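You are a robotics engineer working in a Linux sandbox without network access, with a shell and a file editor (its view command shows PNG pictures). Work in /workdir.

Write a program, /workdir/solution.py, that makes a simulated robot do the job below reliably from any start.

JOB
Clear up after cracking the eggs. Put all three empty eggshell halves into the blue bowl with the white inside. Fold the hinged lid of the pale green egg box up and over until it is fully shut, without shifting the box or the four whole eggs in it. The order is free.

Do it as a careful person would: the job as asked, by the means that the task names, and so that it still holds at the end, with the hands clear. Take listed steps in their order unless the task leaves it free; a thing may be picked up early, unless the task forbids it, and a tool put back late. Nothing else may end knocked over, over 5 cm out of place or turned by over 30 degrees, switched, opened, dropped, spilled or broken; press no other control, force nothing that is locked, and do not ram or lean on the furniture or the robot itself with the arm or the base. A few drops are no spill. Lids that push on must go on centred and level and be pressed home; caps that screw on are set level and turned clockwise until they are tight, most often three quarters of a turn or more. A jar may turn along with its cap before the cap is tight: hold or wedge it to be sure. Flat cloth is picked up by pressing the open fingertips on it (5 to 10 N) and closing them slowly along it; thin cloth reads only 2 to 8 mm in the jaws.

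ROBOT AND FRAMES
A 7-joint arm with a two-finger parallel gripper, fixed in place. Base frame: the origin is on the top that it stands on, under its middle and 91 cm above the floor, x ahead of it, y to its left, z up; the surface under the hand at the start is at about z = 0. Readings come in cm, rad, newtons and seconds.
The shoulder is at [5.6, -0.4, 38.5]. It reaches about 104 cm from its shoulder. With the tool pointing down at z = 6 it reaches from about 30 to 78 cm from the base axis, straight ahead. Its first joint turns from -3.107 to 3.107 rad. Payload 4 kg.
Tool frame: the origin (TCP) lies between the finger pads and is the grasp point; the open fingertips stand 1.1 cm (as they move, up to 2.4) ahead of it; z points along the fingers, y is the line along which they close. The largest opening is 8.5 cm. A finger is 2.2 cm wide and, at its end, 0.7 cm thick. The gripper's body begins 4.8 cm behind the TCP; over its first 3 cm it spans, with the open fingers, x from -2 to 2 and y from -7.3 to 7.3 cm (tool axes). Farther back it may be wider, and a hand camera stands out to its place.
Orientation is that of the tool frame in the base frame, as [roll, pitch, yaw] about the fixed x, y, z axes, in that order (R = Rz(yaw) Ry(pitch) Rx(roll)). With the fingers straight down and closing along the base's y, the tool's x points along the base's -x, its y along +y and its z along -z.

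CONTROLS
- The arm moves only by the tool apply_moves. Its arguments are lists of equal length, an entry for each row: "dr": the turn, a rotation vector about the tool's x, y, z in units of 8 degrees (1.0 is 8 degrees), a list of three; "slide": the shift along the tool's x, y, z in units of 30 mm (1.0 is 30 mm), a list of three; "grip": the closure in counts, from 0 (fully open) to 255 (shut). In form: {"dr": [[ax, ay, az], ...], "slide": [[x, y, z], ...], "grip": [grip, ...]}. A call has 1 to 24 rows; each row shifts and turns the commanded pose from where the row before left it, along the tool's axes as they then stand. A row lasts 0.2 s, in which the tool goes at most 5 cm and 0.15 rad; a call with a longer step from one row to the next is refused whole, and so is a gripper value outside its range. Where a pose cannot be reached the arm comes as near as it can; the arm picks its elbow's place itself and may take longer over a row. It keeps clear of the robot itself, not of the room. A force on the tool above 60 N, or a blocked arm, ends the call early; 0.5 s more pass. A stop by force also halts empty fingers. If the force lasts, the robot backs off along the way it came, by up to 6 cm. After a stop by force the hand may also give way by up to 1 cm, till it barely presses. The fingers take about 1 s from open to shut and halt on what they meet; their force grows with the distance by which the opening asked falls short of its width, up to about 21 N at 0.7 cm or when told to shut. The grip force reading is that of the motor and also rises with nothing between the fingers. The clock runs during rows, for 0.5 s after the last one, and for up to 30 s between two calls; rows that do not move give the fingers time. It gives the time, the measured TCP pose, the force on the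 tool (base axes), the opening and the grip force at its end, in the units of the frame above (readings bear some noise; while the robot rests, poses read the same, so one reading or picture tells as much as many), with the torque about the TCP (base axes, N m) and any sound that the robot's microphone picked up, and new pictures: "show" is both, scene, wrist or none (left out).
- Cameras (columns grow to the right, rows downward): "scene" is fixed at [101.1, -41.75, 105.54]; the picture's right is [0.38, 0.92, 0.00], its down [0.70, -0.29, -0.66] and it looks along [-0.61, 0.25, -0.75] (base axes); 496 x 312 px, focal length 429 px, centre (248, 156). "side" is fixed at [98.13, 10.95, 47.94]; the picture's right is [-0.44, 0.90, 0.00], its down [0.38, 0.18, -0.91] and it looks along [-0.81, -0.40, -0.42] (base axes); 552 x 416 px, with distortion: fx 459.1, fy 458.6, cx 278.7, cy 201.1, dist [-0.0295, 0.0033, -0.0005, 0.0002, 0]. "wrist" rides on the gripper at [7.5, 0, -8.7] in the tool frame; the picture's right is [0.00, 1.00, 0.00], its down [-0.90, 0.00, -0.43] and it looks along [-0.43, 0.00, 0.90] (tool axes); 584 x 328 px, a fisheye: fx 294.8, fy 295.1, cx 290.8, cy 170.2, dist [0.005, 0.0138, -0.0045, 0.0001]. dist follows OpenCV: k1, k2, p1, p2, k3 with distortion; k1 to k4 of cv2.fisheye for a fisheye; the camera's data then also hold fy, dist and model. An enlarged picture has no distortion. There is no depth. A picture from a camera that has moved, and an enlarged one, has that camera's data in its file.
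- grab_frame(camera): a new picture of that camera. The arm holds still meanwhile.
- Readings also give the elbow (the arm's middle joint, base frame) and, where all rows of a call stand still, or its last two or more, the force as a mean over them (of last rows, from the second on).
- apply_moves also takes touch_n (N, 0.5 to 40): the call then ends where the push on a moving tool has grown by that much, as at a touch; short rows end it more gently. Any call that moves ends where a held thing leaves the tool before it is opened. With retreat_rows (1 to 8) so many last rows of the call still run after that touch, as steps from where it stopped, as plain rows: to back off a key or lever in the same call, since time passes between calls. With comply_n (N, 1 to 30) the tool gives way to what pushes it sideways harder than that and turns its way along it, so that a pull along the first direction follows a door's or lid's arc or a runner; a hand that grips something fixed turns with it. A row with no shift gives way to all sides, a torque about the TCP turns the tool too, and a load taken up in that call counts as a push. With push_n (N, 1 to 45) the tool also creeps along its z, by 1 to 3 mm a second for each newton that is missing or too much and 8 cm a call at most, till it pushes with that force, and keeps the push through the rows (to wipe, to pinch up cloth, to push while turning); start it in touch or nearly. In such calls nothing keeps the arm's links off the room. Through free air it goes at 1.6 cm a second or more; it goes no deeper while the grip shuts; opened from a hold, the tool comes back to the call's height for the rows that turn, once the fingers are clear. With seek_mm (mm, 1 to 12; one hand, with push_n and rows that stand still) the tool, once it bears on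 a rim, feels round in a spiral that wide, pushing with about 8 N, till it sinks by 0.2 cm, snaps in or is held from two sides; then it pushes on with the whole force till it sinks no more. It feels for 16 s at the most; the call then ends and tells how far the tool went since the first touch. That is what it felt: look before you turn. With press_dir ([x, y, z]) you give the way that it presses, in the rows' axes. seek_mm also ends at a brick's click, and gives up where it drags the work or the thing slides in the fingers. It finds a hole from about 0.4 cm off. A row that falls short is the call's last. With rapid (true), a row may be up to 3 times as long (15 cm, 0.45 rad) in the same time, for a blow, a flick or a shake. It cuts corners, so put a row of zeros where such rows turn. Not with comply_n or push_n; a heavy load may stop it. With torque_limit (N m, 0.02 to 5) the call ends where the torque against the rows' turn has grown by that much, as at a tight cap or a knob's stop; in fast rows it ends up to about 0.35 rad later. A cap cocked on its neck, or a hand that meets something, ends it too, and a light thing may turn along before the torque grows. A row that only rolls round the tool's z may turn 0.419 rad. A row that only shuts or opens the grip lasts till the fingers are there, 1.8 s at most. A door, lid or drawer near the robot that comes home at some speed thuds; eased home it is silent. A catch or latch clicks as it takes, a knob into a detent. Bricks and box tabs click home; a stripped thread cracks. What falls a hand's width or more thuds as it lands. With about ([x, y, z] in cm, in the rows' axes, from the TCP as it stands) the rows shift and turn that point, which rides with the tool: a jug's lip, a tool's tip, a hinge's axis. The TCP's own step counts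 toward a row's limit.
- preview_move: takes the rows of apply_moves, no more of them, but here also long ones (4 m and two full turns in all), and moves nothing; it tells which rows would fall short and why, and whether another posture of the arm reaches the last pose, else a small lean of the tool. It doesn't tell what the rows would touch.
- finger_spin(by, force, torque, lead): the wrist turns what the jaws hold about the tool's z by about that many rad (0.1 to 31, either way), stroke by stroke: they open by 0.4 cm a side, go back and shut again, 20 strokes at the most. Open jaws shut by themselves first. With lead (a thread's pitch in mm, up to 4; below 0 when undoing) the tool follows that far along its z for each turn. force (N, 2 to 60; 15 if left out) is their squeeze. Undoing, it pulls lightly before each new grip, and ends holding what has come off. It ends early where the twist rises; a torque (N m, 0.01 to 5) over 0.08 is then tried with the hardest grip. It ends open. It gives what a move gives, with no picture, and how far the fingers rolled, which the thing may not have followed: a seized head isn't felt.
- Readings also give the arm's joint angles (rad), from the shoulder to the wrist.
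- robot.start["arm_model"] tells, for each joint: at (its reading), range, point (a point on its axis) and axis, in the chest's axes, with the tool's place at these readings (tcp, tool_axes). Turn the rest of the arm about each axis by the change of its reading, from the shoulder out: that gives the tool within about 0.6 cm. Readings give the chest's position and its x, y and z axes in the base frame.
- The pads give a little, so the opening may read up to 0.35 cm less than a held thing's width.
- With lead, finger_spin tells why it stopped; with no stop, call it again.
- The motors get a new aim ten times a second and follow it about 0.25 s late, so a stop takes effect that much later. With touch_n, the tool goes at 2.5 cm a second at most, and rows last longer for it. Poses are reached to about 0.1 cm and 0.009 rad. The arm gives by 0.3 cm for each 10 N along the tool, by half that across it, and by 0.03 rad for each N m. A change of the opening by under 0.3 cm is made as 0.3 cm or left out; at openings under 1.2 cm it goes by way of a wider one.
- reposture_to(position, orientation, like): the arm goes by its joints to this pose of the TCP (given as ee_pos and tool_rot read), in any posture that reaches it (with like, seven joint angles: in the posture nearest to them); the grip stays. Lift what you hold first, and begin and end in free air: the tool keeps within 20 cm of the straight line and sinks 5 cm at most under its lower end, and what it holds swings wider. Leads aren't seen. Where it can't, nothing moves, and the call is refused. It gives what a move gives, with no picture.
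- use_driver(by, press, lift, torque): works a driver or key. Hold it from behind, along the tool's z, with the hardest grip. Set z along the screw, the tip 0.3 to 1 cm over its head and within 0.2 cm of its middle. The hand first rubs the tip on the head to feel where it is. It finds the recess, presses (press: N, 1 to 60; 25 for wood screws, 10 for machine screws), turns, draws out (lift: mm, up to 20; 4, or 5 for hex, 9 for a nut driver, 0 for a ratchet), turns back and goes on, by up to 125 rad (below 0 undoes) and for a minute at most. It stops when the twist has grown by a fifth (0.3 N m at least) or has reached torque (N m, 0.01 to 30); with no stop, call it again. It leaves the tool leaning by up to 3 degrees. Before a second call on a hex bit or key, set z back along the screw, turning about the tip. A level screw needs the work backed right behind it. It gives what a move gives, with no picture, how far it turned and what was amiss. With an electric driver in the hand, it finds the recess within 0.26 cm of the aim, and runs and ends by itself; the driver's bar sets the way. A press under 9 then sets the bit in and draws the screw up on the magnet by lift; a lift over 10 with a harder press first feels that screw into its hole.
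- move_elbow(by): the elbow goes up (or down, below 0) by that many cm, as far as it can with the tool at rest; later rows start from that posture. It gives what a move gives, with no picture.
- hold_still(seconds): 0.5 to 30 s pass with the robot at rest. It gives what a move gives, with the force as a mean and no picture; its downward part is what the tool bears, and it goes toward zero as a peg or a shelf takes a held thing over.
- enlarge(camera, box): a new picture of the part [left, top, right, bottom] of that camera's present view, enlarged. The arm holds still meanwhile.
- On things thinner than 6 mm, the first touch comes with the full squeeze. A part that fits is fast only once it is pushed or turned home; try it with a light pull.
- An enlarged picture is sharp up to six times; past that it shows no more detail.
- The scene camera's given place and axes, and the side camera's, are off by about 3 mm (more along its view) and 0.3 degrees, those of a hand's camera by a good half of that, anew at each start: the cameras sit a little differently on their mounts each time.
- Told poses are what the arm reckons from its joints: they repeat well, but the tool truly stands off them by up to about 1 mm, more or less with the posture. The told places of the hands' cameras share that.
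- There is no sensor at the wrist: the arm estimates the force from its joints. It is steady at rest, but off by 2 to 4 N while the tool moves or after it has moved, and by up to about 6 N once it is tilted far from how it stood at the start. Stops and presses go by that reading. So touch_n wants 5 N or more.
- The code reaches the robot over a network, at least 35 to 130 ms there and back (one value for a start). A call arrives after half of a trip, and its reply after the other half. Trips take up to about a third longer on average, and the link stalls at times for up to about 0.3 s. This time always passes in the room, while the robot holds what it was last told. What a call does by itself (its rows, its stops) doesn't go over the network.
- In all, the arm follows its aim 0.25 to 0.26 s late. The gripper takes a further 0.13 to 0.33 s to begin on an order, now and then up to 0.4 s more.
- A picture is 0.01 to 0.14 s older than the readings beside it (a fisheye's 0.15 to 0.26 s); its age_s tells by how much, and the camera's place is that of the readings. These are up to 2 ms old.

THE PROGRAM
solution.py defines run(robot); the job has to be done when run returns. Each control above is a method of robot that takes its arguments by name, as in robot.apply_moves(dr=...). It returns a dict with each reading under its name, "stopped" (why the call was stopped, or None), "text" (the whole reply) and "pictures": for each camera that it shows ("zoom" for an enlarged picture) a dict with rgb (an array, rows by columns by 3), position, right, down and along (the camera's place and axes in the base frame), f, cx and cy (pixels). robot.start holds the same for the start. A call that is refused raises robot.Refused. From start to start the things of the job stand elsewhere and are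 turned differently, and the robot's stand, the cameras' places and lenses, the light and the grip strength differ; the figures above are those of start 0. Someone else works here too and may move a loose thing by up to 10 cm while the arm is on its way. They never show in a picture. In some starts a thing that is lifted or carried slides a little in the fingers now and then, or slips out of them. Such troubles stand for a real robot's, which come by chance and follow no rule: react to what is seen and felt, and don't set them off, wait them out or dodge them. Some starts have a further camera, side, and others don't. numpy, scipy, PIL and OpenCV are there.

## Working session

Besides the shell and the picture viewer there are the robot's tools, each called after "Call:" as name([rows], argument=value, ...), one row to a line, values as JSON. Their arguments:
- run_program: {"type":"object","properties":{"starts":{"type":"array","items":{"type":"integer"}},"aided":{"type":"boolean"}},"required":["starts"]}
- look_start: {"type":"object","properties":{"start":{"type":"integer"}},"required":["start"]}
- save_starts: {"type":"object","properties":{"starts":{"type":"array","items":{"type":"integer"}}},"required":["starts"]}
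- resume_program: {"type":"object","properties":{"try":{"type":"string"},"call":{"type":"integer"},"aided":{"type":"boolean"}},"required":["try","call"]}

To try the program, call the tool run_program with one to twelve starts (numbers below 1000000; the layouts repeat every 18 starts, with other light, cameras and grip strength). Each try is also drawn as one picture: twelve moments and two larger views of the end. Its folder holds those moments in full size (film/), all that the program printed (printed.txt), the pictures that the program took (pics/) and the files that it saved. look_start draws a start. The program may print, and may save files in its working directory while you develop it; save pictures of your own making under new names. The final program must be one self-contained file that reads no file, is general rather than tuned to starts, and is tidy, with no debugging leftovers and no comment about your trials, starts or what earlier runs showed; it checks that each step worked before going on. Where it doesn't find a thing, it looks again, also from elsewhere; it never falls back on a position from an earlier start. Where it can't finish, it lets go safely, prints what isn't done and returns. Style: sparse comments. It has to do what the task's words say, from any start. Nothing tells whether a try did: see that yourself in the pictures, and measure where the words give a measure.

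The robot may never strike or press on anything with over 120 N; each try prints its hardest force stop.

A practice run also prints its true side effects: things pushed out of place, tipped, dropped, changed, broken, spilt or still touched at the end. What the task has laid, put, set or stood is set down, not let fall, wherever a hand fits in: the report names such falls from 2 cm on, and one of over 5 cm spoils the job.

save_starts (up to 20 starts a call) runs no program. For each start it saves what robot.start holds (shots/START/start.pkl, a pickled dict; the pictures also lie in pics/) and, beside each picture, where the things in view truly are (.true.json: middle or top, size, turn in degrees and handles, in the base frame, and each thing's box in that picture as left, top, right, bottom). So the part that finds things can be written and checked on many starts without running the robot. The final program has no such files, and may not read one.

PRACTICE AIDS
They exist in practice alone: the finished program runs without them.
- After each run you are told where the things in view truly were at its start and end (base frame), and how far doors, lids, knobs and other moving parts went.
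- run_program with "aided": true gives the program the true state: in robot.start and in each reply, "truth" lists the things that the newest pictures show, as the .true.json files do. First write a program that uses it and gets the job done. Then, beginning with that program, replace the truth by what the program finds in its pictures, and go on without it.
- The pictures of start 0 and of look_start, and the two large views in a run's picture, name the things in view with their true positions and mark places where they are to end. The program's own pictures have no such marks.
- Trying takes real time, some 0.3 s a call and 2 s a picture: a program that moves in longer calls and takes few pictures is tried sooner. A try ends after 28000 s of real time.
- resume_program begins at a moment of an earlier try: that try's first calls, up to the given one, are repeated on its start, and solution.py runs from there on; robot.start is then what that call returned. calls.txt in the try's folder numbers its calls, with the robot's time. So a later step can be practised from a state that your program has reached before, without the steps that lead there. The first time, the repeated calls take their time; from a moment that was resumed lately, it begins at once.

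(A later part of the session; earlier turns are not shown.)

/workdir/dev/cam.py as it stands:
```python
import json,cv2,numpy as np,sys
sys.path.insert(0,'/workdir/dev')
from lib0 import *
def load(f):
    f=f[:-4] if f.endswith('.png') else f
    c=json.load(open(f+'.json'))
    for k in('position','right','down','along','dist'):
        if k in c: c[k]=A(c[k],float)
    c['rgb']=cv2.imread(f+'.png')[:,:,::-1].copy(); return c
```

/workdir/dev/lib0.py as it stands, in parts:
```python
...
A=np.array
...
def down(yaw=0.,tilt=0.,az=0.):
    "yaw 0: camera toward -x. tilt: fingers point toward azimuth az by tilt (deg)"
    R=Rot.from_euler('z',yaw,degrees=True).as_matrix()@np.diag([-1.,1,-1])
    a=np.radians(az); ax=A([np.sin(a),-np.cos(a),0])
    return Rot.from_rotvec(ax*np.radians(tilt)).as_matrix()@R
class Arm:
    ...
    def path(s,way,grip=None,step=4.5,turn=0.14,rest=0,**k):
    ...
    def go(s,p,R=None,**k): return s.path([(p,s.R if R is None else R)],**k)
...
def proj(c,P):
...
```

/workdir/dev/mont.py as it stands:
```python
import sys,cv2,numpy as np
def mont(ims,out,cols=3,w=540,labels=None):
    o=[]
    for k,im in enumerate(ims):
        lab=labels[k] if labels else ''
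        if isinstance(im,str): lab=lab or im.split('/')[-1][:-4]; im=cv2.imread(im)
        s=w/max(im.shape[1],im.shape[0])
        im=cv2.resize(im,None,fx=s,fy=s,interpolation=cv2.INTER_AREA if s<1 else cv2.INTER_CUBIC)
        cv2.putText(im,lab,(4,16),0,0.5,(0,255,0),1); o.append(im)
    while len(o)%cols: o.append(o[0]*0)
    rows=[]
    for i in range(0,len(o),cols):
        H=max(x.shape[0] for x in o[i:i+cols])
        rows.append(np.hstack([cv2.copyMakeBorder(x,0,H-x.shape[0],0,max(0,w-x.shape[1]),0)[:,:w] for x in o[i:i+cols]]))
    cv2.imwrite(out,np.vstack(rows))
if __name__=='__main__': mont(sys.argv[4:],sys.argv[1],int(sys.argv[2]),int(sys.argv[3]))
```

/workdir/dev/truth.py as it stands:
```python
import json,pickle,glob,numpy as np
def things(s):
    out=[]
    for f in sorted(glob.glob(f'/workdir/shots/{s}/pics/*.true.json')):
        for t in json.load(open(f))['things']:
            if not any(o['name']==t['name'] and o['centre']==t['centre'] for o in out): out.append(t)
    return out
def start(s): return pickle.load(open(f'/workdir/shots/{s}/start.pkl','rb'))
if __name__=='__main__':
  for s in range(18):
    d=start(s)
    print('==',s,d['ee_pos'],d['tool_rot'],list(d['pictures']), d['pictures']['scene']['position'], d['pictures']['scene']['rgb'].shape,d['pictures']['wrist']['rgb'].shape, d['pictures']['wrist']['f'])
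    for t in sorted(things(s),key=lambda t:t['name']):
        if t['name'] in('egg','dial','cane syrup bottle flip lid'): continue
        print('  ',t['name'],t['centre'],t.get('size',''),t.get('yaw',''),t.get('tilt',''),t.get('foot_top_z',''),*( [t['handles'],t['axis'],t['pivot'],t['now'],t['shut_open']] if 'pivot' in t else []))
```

View /workdir/dev/v.png

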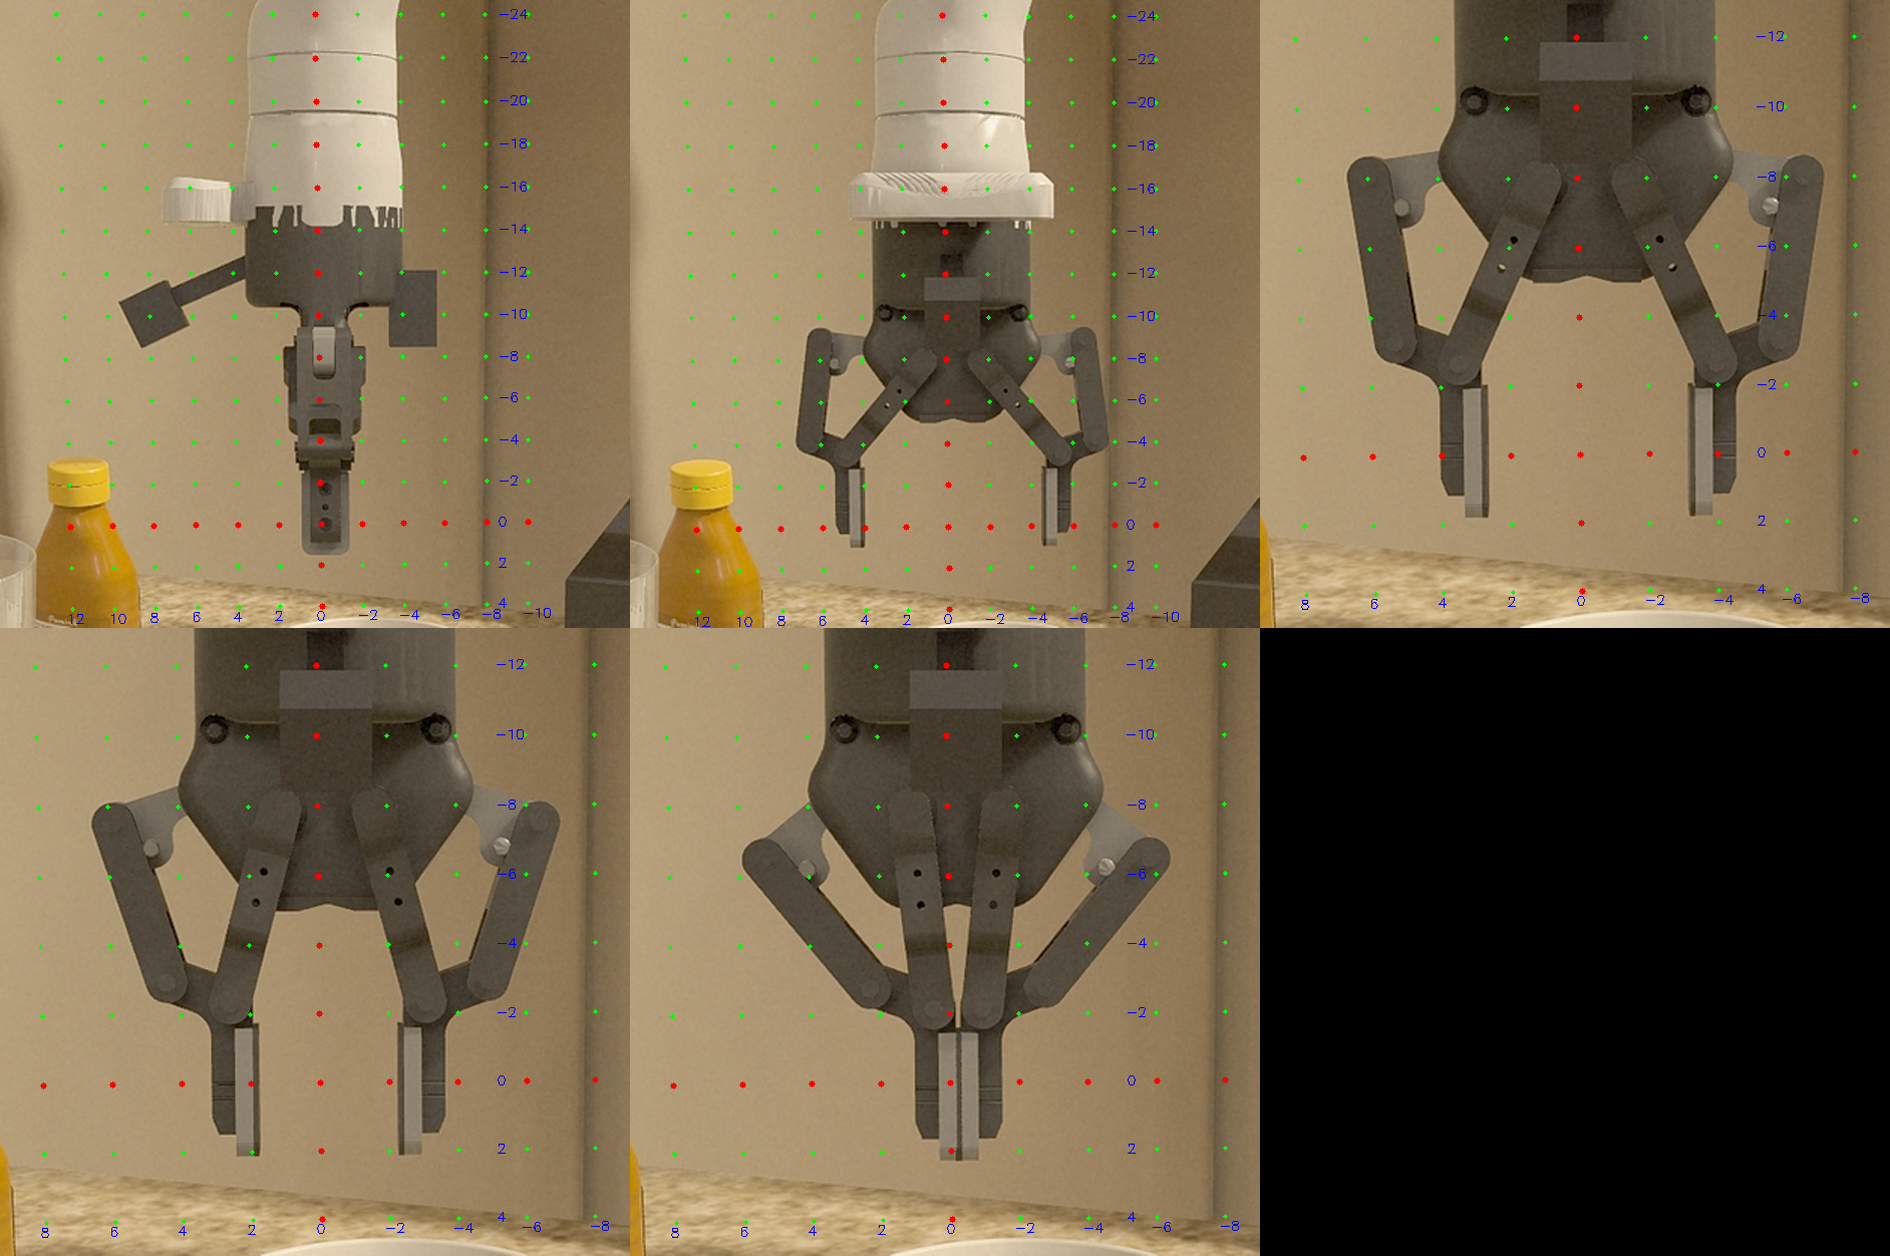

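```bash
cd /workdir; python3 - <<'E'
import sys; sys.path.insert(0,'/workdir/dev')
from cam import *; from mont import mont
def back(c,u,v,z):
    d=c['along']+c['right']*(u-c['cx'])/c['f']+c['down']*(v-c['cy'])/c['f']; return c['position']+d*(z-c['position'][2])/d[2]
c=load('shots/6/pics/000_scene')
for u,v in [(446,168),(446,236),(632,243),(618,175),(594,186)]: print(back(c,u/1.6,v/1.6,10).round(1))
def draw(c,curves,S):
    im=(255*(c['rgb'][:,:,::-1]/255.)**0.7).astype(np.uint8)
    im=cv2.resize(im,None,fx=S,fy=S,interpolation=cv2.INTER_CUBIC)
    for P in curves:
        uv=(proj(c,A(P,float)))*S-0.5
        for p in uv: cv2.circle(im,(int(round(p[0])),int(round(p[1]))),1,(0,0,255),-1)
    return im
def rect(x0,x1,y0,y1,z):
    t=np.linspace(0,1,20)[:,None]; K=A([[x0,y0,z],[x1,y0,z],[x1,y1,z],[x0,y1,z],[x0,y0,z]])
    return np.vstack([K[i]*(1-t)+K[i+1]*t for i in range(4)])
def circ(x,y,z,r,n=50):
    t=np.linspace(0,6.283,n); return np.stack([x+r*np.cos(t),y+r*np.sin(t),z+0*t],1)
base=[rect(-6.5,11.5,-13,21,10),rect(-6.5,11.5,-13,21,6.5),circ(6,0,10,4.6),circ(6,0,25,4.6),circ(0,0,0,9),circ(-1.5,15,10,2.7),circ(-1.5,15,30,2.7)]
out=[draw(load('runs/003_start4/pics/006_zoom'),base,1.2),draw(load('shots/1/pics/000_side'),base,2)[100:600,500:],draw(load('shots/2/pics/000_scene'),base,2)[150:,500:]]
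bowl=[circ(4.6,-32.6,z,r) for z,r in [(6.8,7.45),(4.5,6.7),(2.5,5.3),(0.8,3.4)]]
out+=[draw(load('runs/003_start4/pics/043_zoom'),bowl,1.2),draw(load('runs/003_start4/pics/049_zoom'),bowl,1.1)]
H=A([45.7,-24,3.5])
def rr(u0,u1,hy,r,n,ang):
    t=np.radians(ang); P=[]
    for k,(cu,cy) in enumerate([(u1-r,hy-r),(u0+r,hy-r),(u0+r,r-hy),(u1-r,r-hy)]):
        for a in np.linspace(0,np.pi/2,6)+k*np.pi/2: P.append([cu+r*np.cos(a),cy+r*np.sin(a)])
    P=A(P+P[:1]); Q=np.vstack([np.linspace(P[i],P[i+1],max(2,int(np.linalg.norm(P[i+1]-P[i])*2))) for i in range(len(P)-1)])
    return H+np.stack([Q[:,0]*np.cos(t)-n*np.sin(t),Q[:,1],Q[:,0]*np.sin(t)+n*np.cos(t)],1)
box=lambda ang:[rect(45.7,56.3,-31.8,-16.2,3.4),rr(0,10.6,7.8,1.8,0,ang),rr(0.9,9.7,6.9,1.4,3.6,ang)]
out+=[draw(load('runs/004_start2/pics/017_zoom'),box(150),1.1),draw(load('runs/004_start2/pics/040_zoom'),box(0),1.2)]
H=A([18.9,-45.8,3.5]); Rz=Rot.from_euler('z',-45,degrees=True).as_matrix()
out+=[draw(load('runs/003_start4/pics/005_zoom'),[(b-H)@Rz.T+H for b in box(150)[1:]]+bowl,1.2)]
H=A([45.7,-24,3.5]); out+=[draw(load('runs/004_start2/pics/022_zoom'),box(150),2)[:560,150:800]]
mont(out,'/workdir/dev/v.png',3,630)
E
```

```text
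[ -7.5 -13.2  10. ]
[ 11.4 -13.2  10. ]
[11.5 21.3 10. ]
[-7.1 21.7 10. ]
[-3.6 16.4 10. ]
```

View /workdir/dev/v.png

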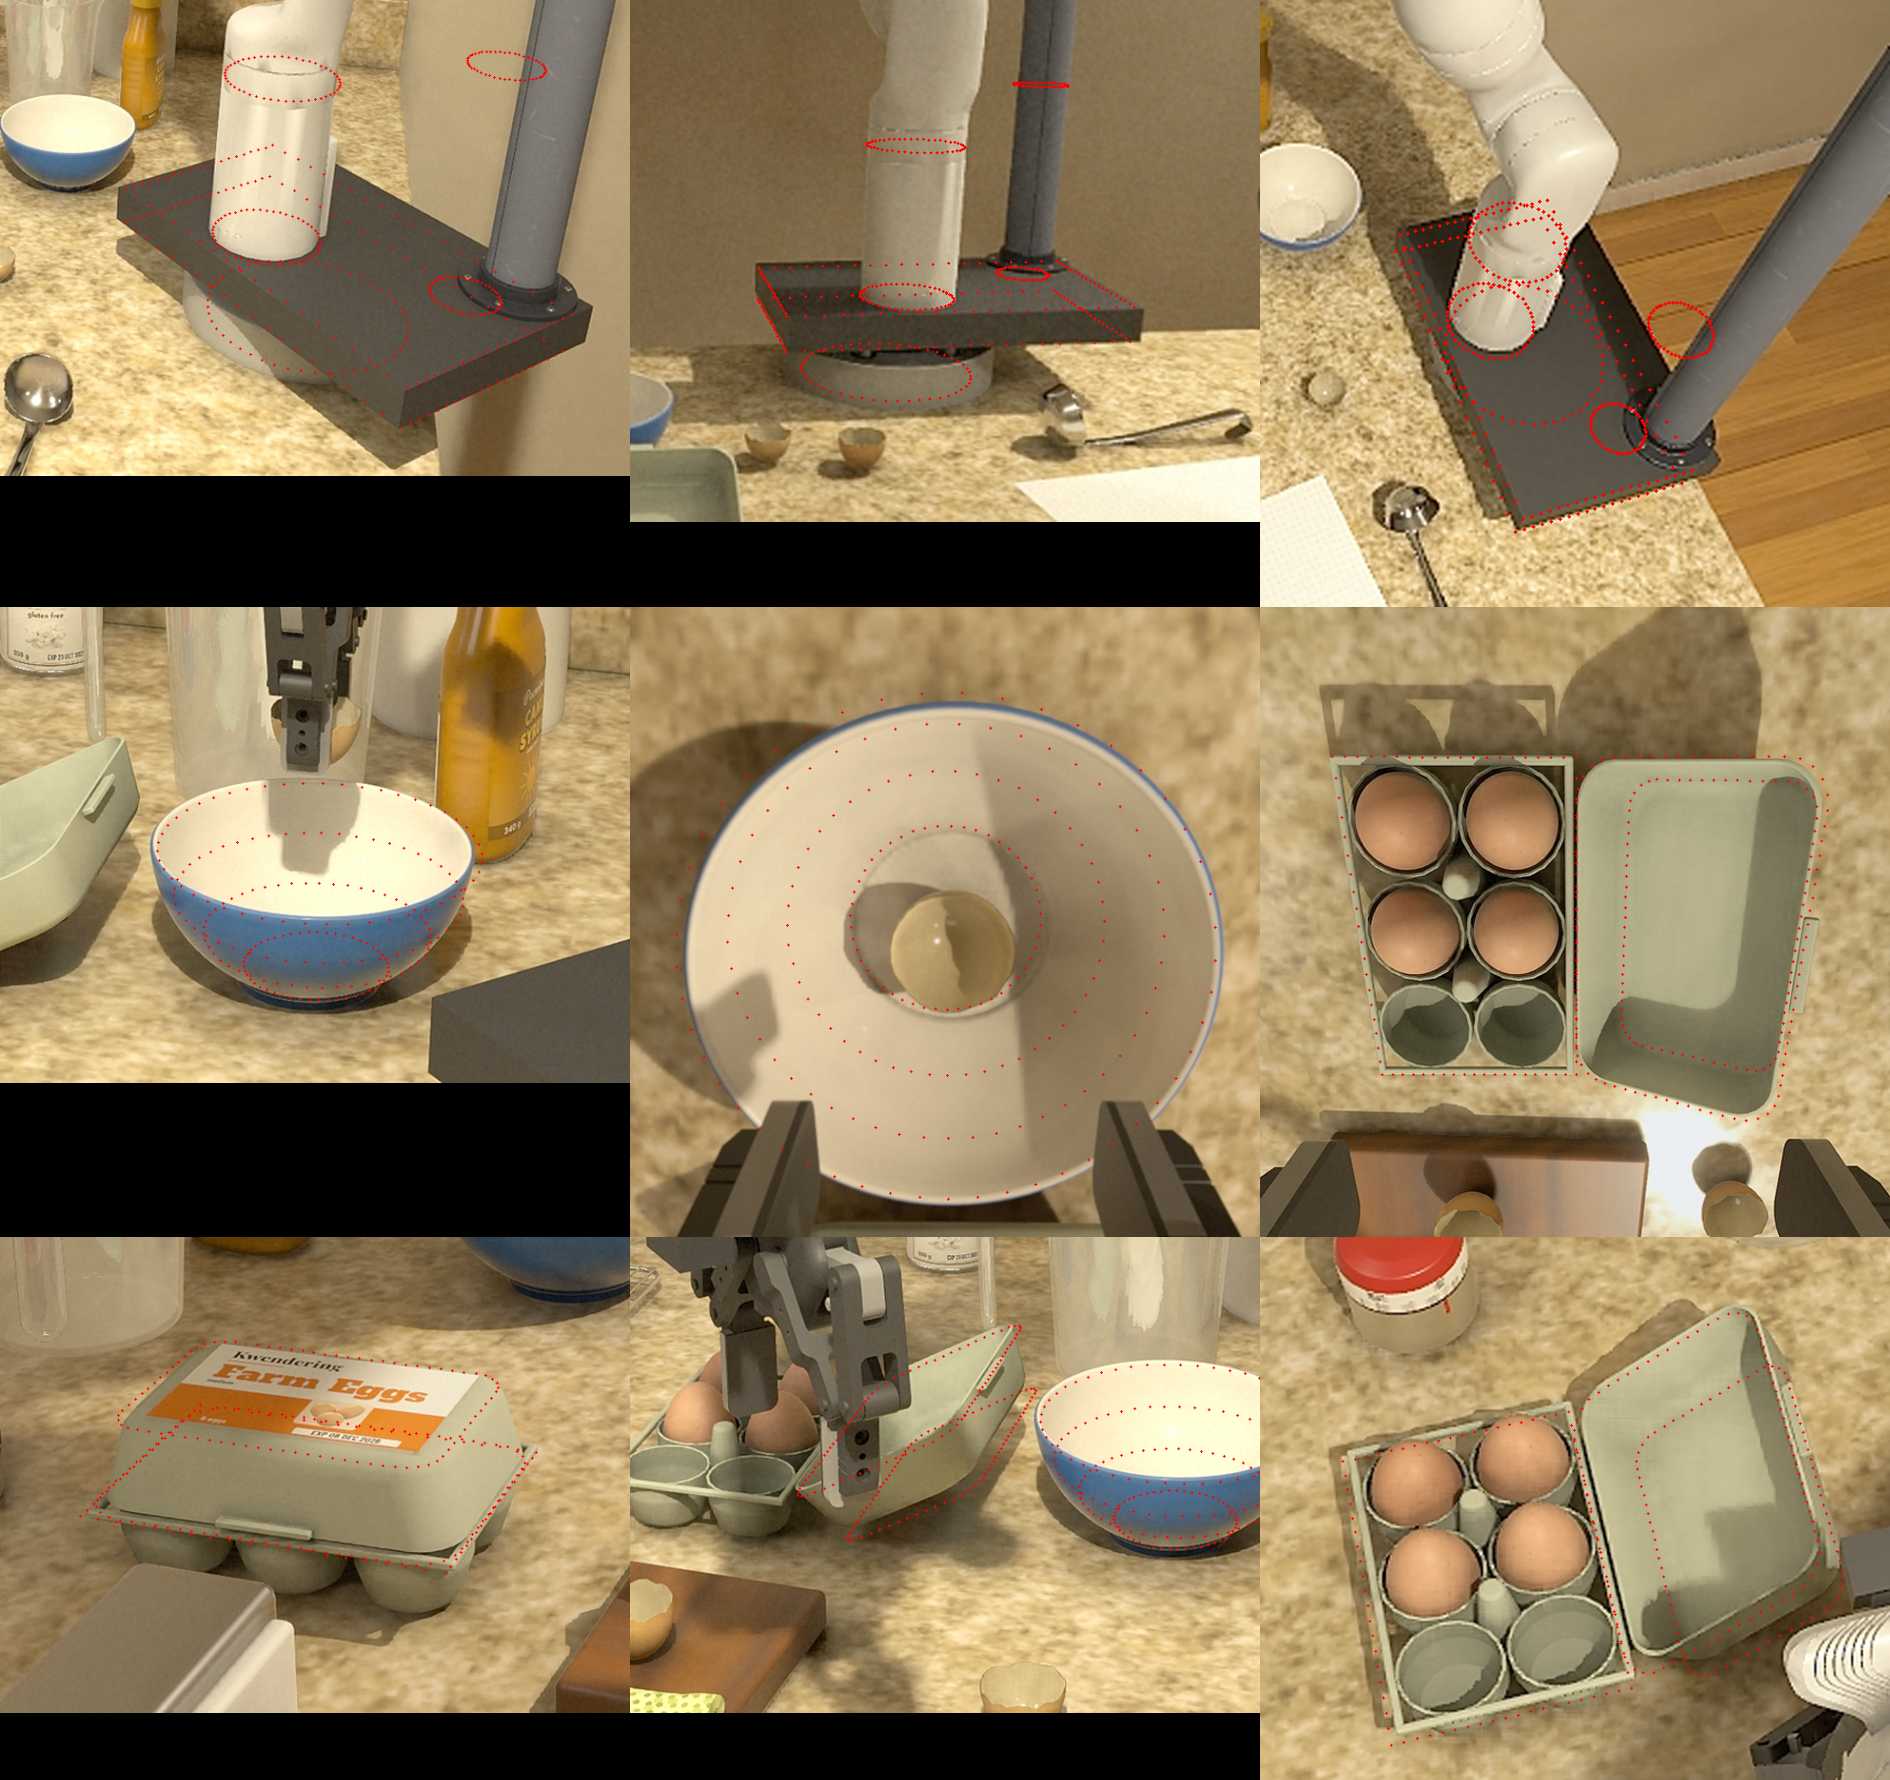

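```bash
cd /workdir
python3 - <<'E'
import sys; sys.path.insert(0,'/workdir/dev')
from cam import *
L=[]
for s,pts,off in [(3,[(1031,507),(1003,868)],(794,499)),(0,[(97,0),(255,497)],(0,0)),(8,[(27,505),(195,997)],(0,499)),(6,[(141,0),(0,265)],(0,0))]:
    c=load(f'shots/{s}/pics/000_scene')
    d=[c['along']+c['right']*((u-off[0])/1.6-c['cx'])/c['f']+c['down']*((v-off[1])/1.6-c['cy'])/c['f'] for u,v in pts]
    n=np.cross(*d); n/=np.linalg.norm(n); print(n); L.append([n[1],n[2],n[1:]@c['position'][1:]])
L=A(L); print(np.linalg.lstsq(L[:,:2],L[:,2],rcond=None)[0])
E
cat > dev/e3.py <<'E'
def run(robot):
    a=Arm(robot)
    print('q0',a.o['joint angles'])
    az0=np.degrees(np.arctan2(a.p[1],a.p[0]-6))
    azs=[-90,-62,-34,-6,22]
    if abs(az0-azs[0])>abs(az0-azs[-1]): azs=azs[::-1]
    def pose(az):
        R=down(az+180,25,az); t=np.radians(az)
        return A([6+34*np.cos(t),34*np.sin(t),49])-R@[7.5,0,-8.7],R
    if a.p[2]<38: a.go([a.p[0],a.p[1],38])
    r0=np.hypot(a.p[0]-6,a.p[1]); way=[]
    q7=a.o['joint angles'][6]
    y0=0 if q7<0 else 360
    y1=azs[0]+180
    for f in np.linspace(0,1,9)[1:]:
        az=az0+(azs[0]-az0)*f; r=r0+(31-r0)*min(1,f*1.5); t=np.radians(az)
        way.append(([6+r*np.cos(t),r*np.sin(t),38],down(y0+(y1-y0)*f,25*f,az)))
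    a.path(way)
    for az in azs:
        p,R=pose(az)
        o=a.go(p,R,show='wrist',rest=1); print('elbow',o['elbow'])
        for box in ([98,0,292,194],[292,0,486,194],[195,134,389,328]):
            robot.enlarge(camera='wrist',box=box)
E
cat dev/lib0.py dev/e3.py > solution.py
```

```text
[ 0.00469546 -0.97700311  0.21317336]
[ 0.03235008 -0.99899289  0.03109148]
[-0.00793036 -0.9879215   0.15475212]
[ 0.01700806 -0.78964514  0.61332803]
[-43.0309693   73.10120153]
```

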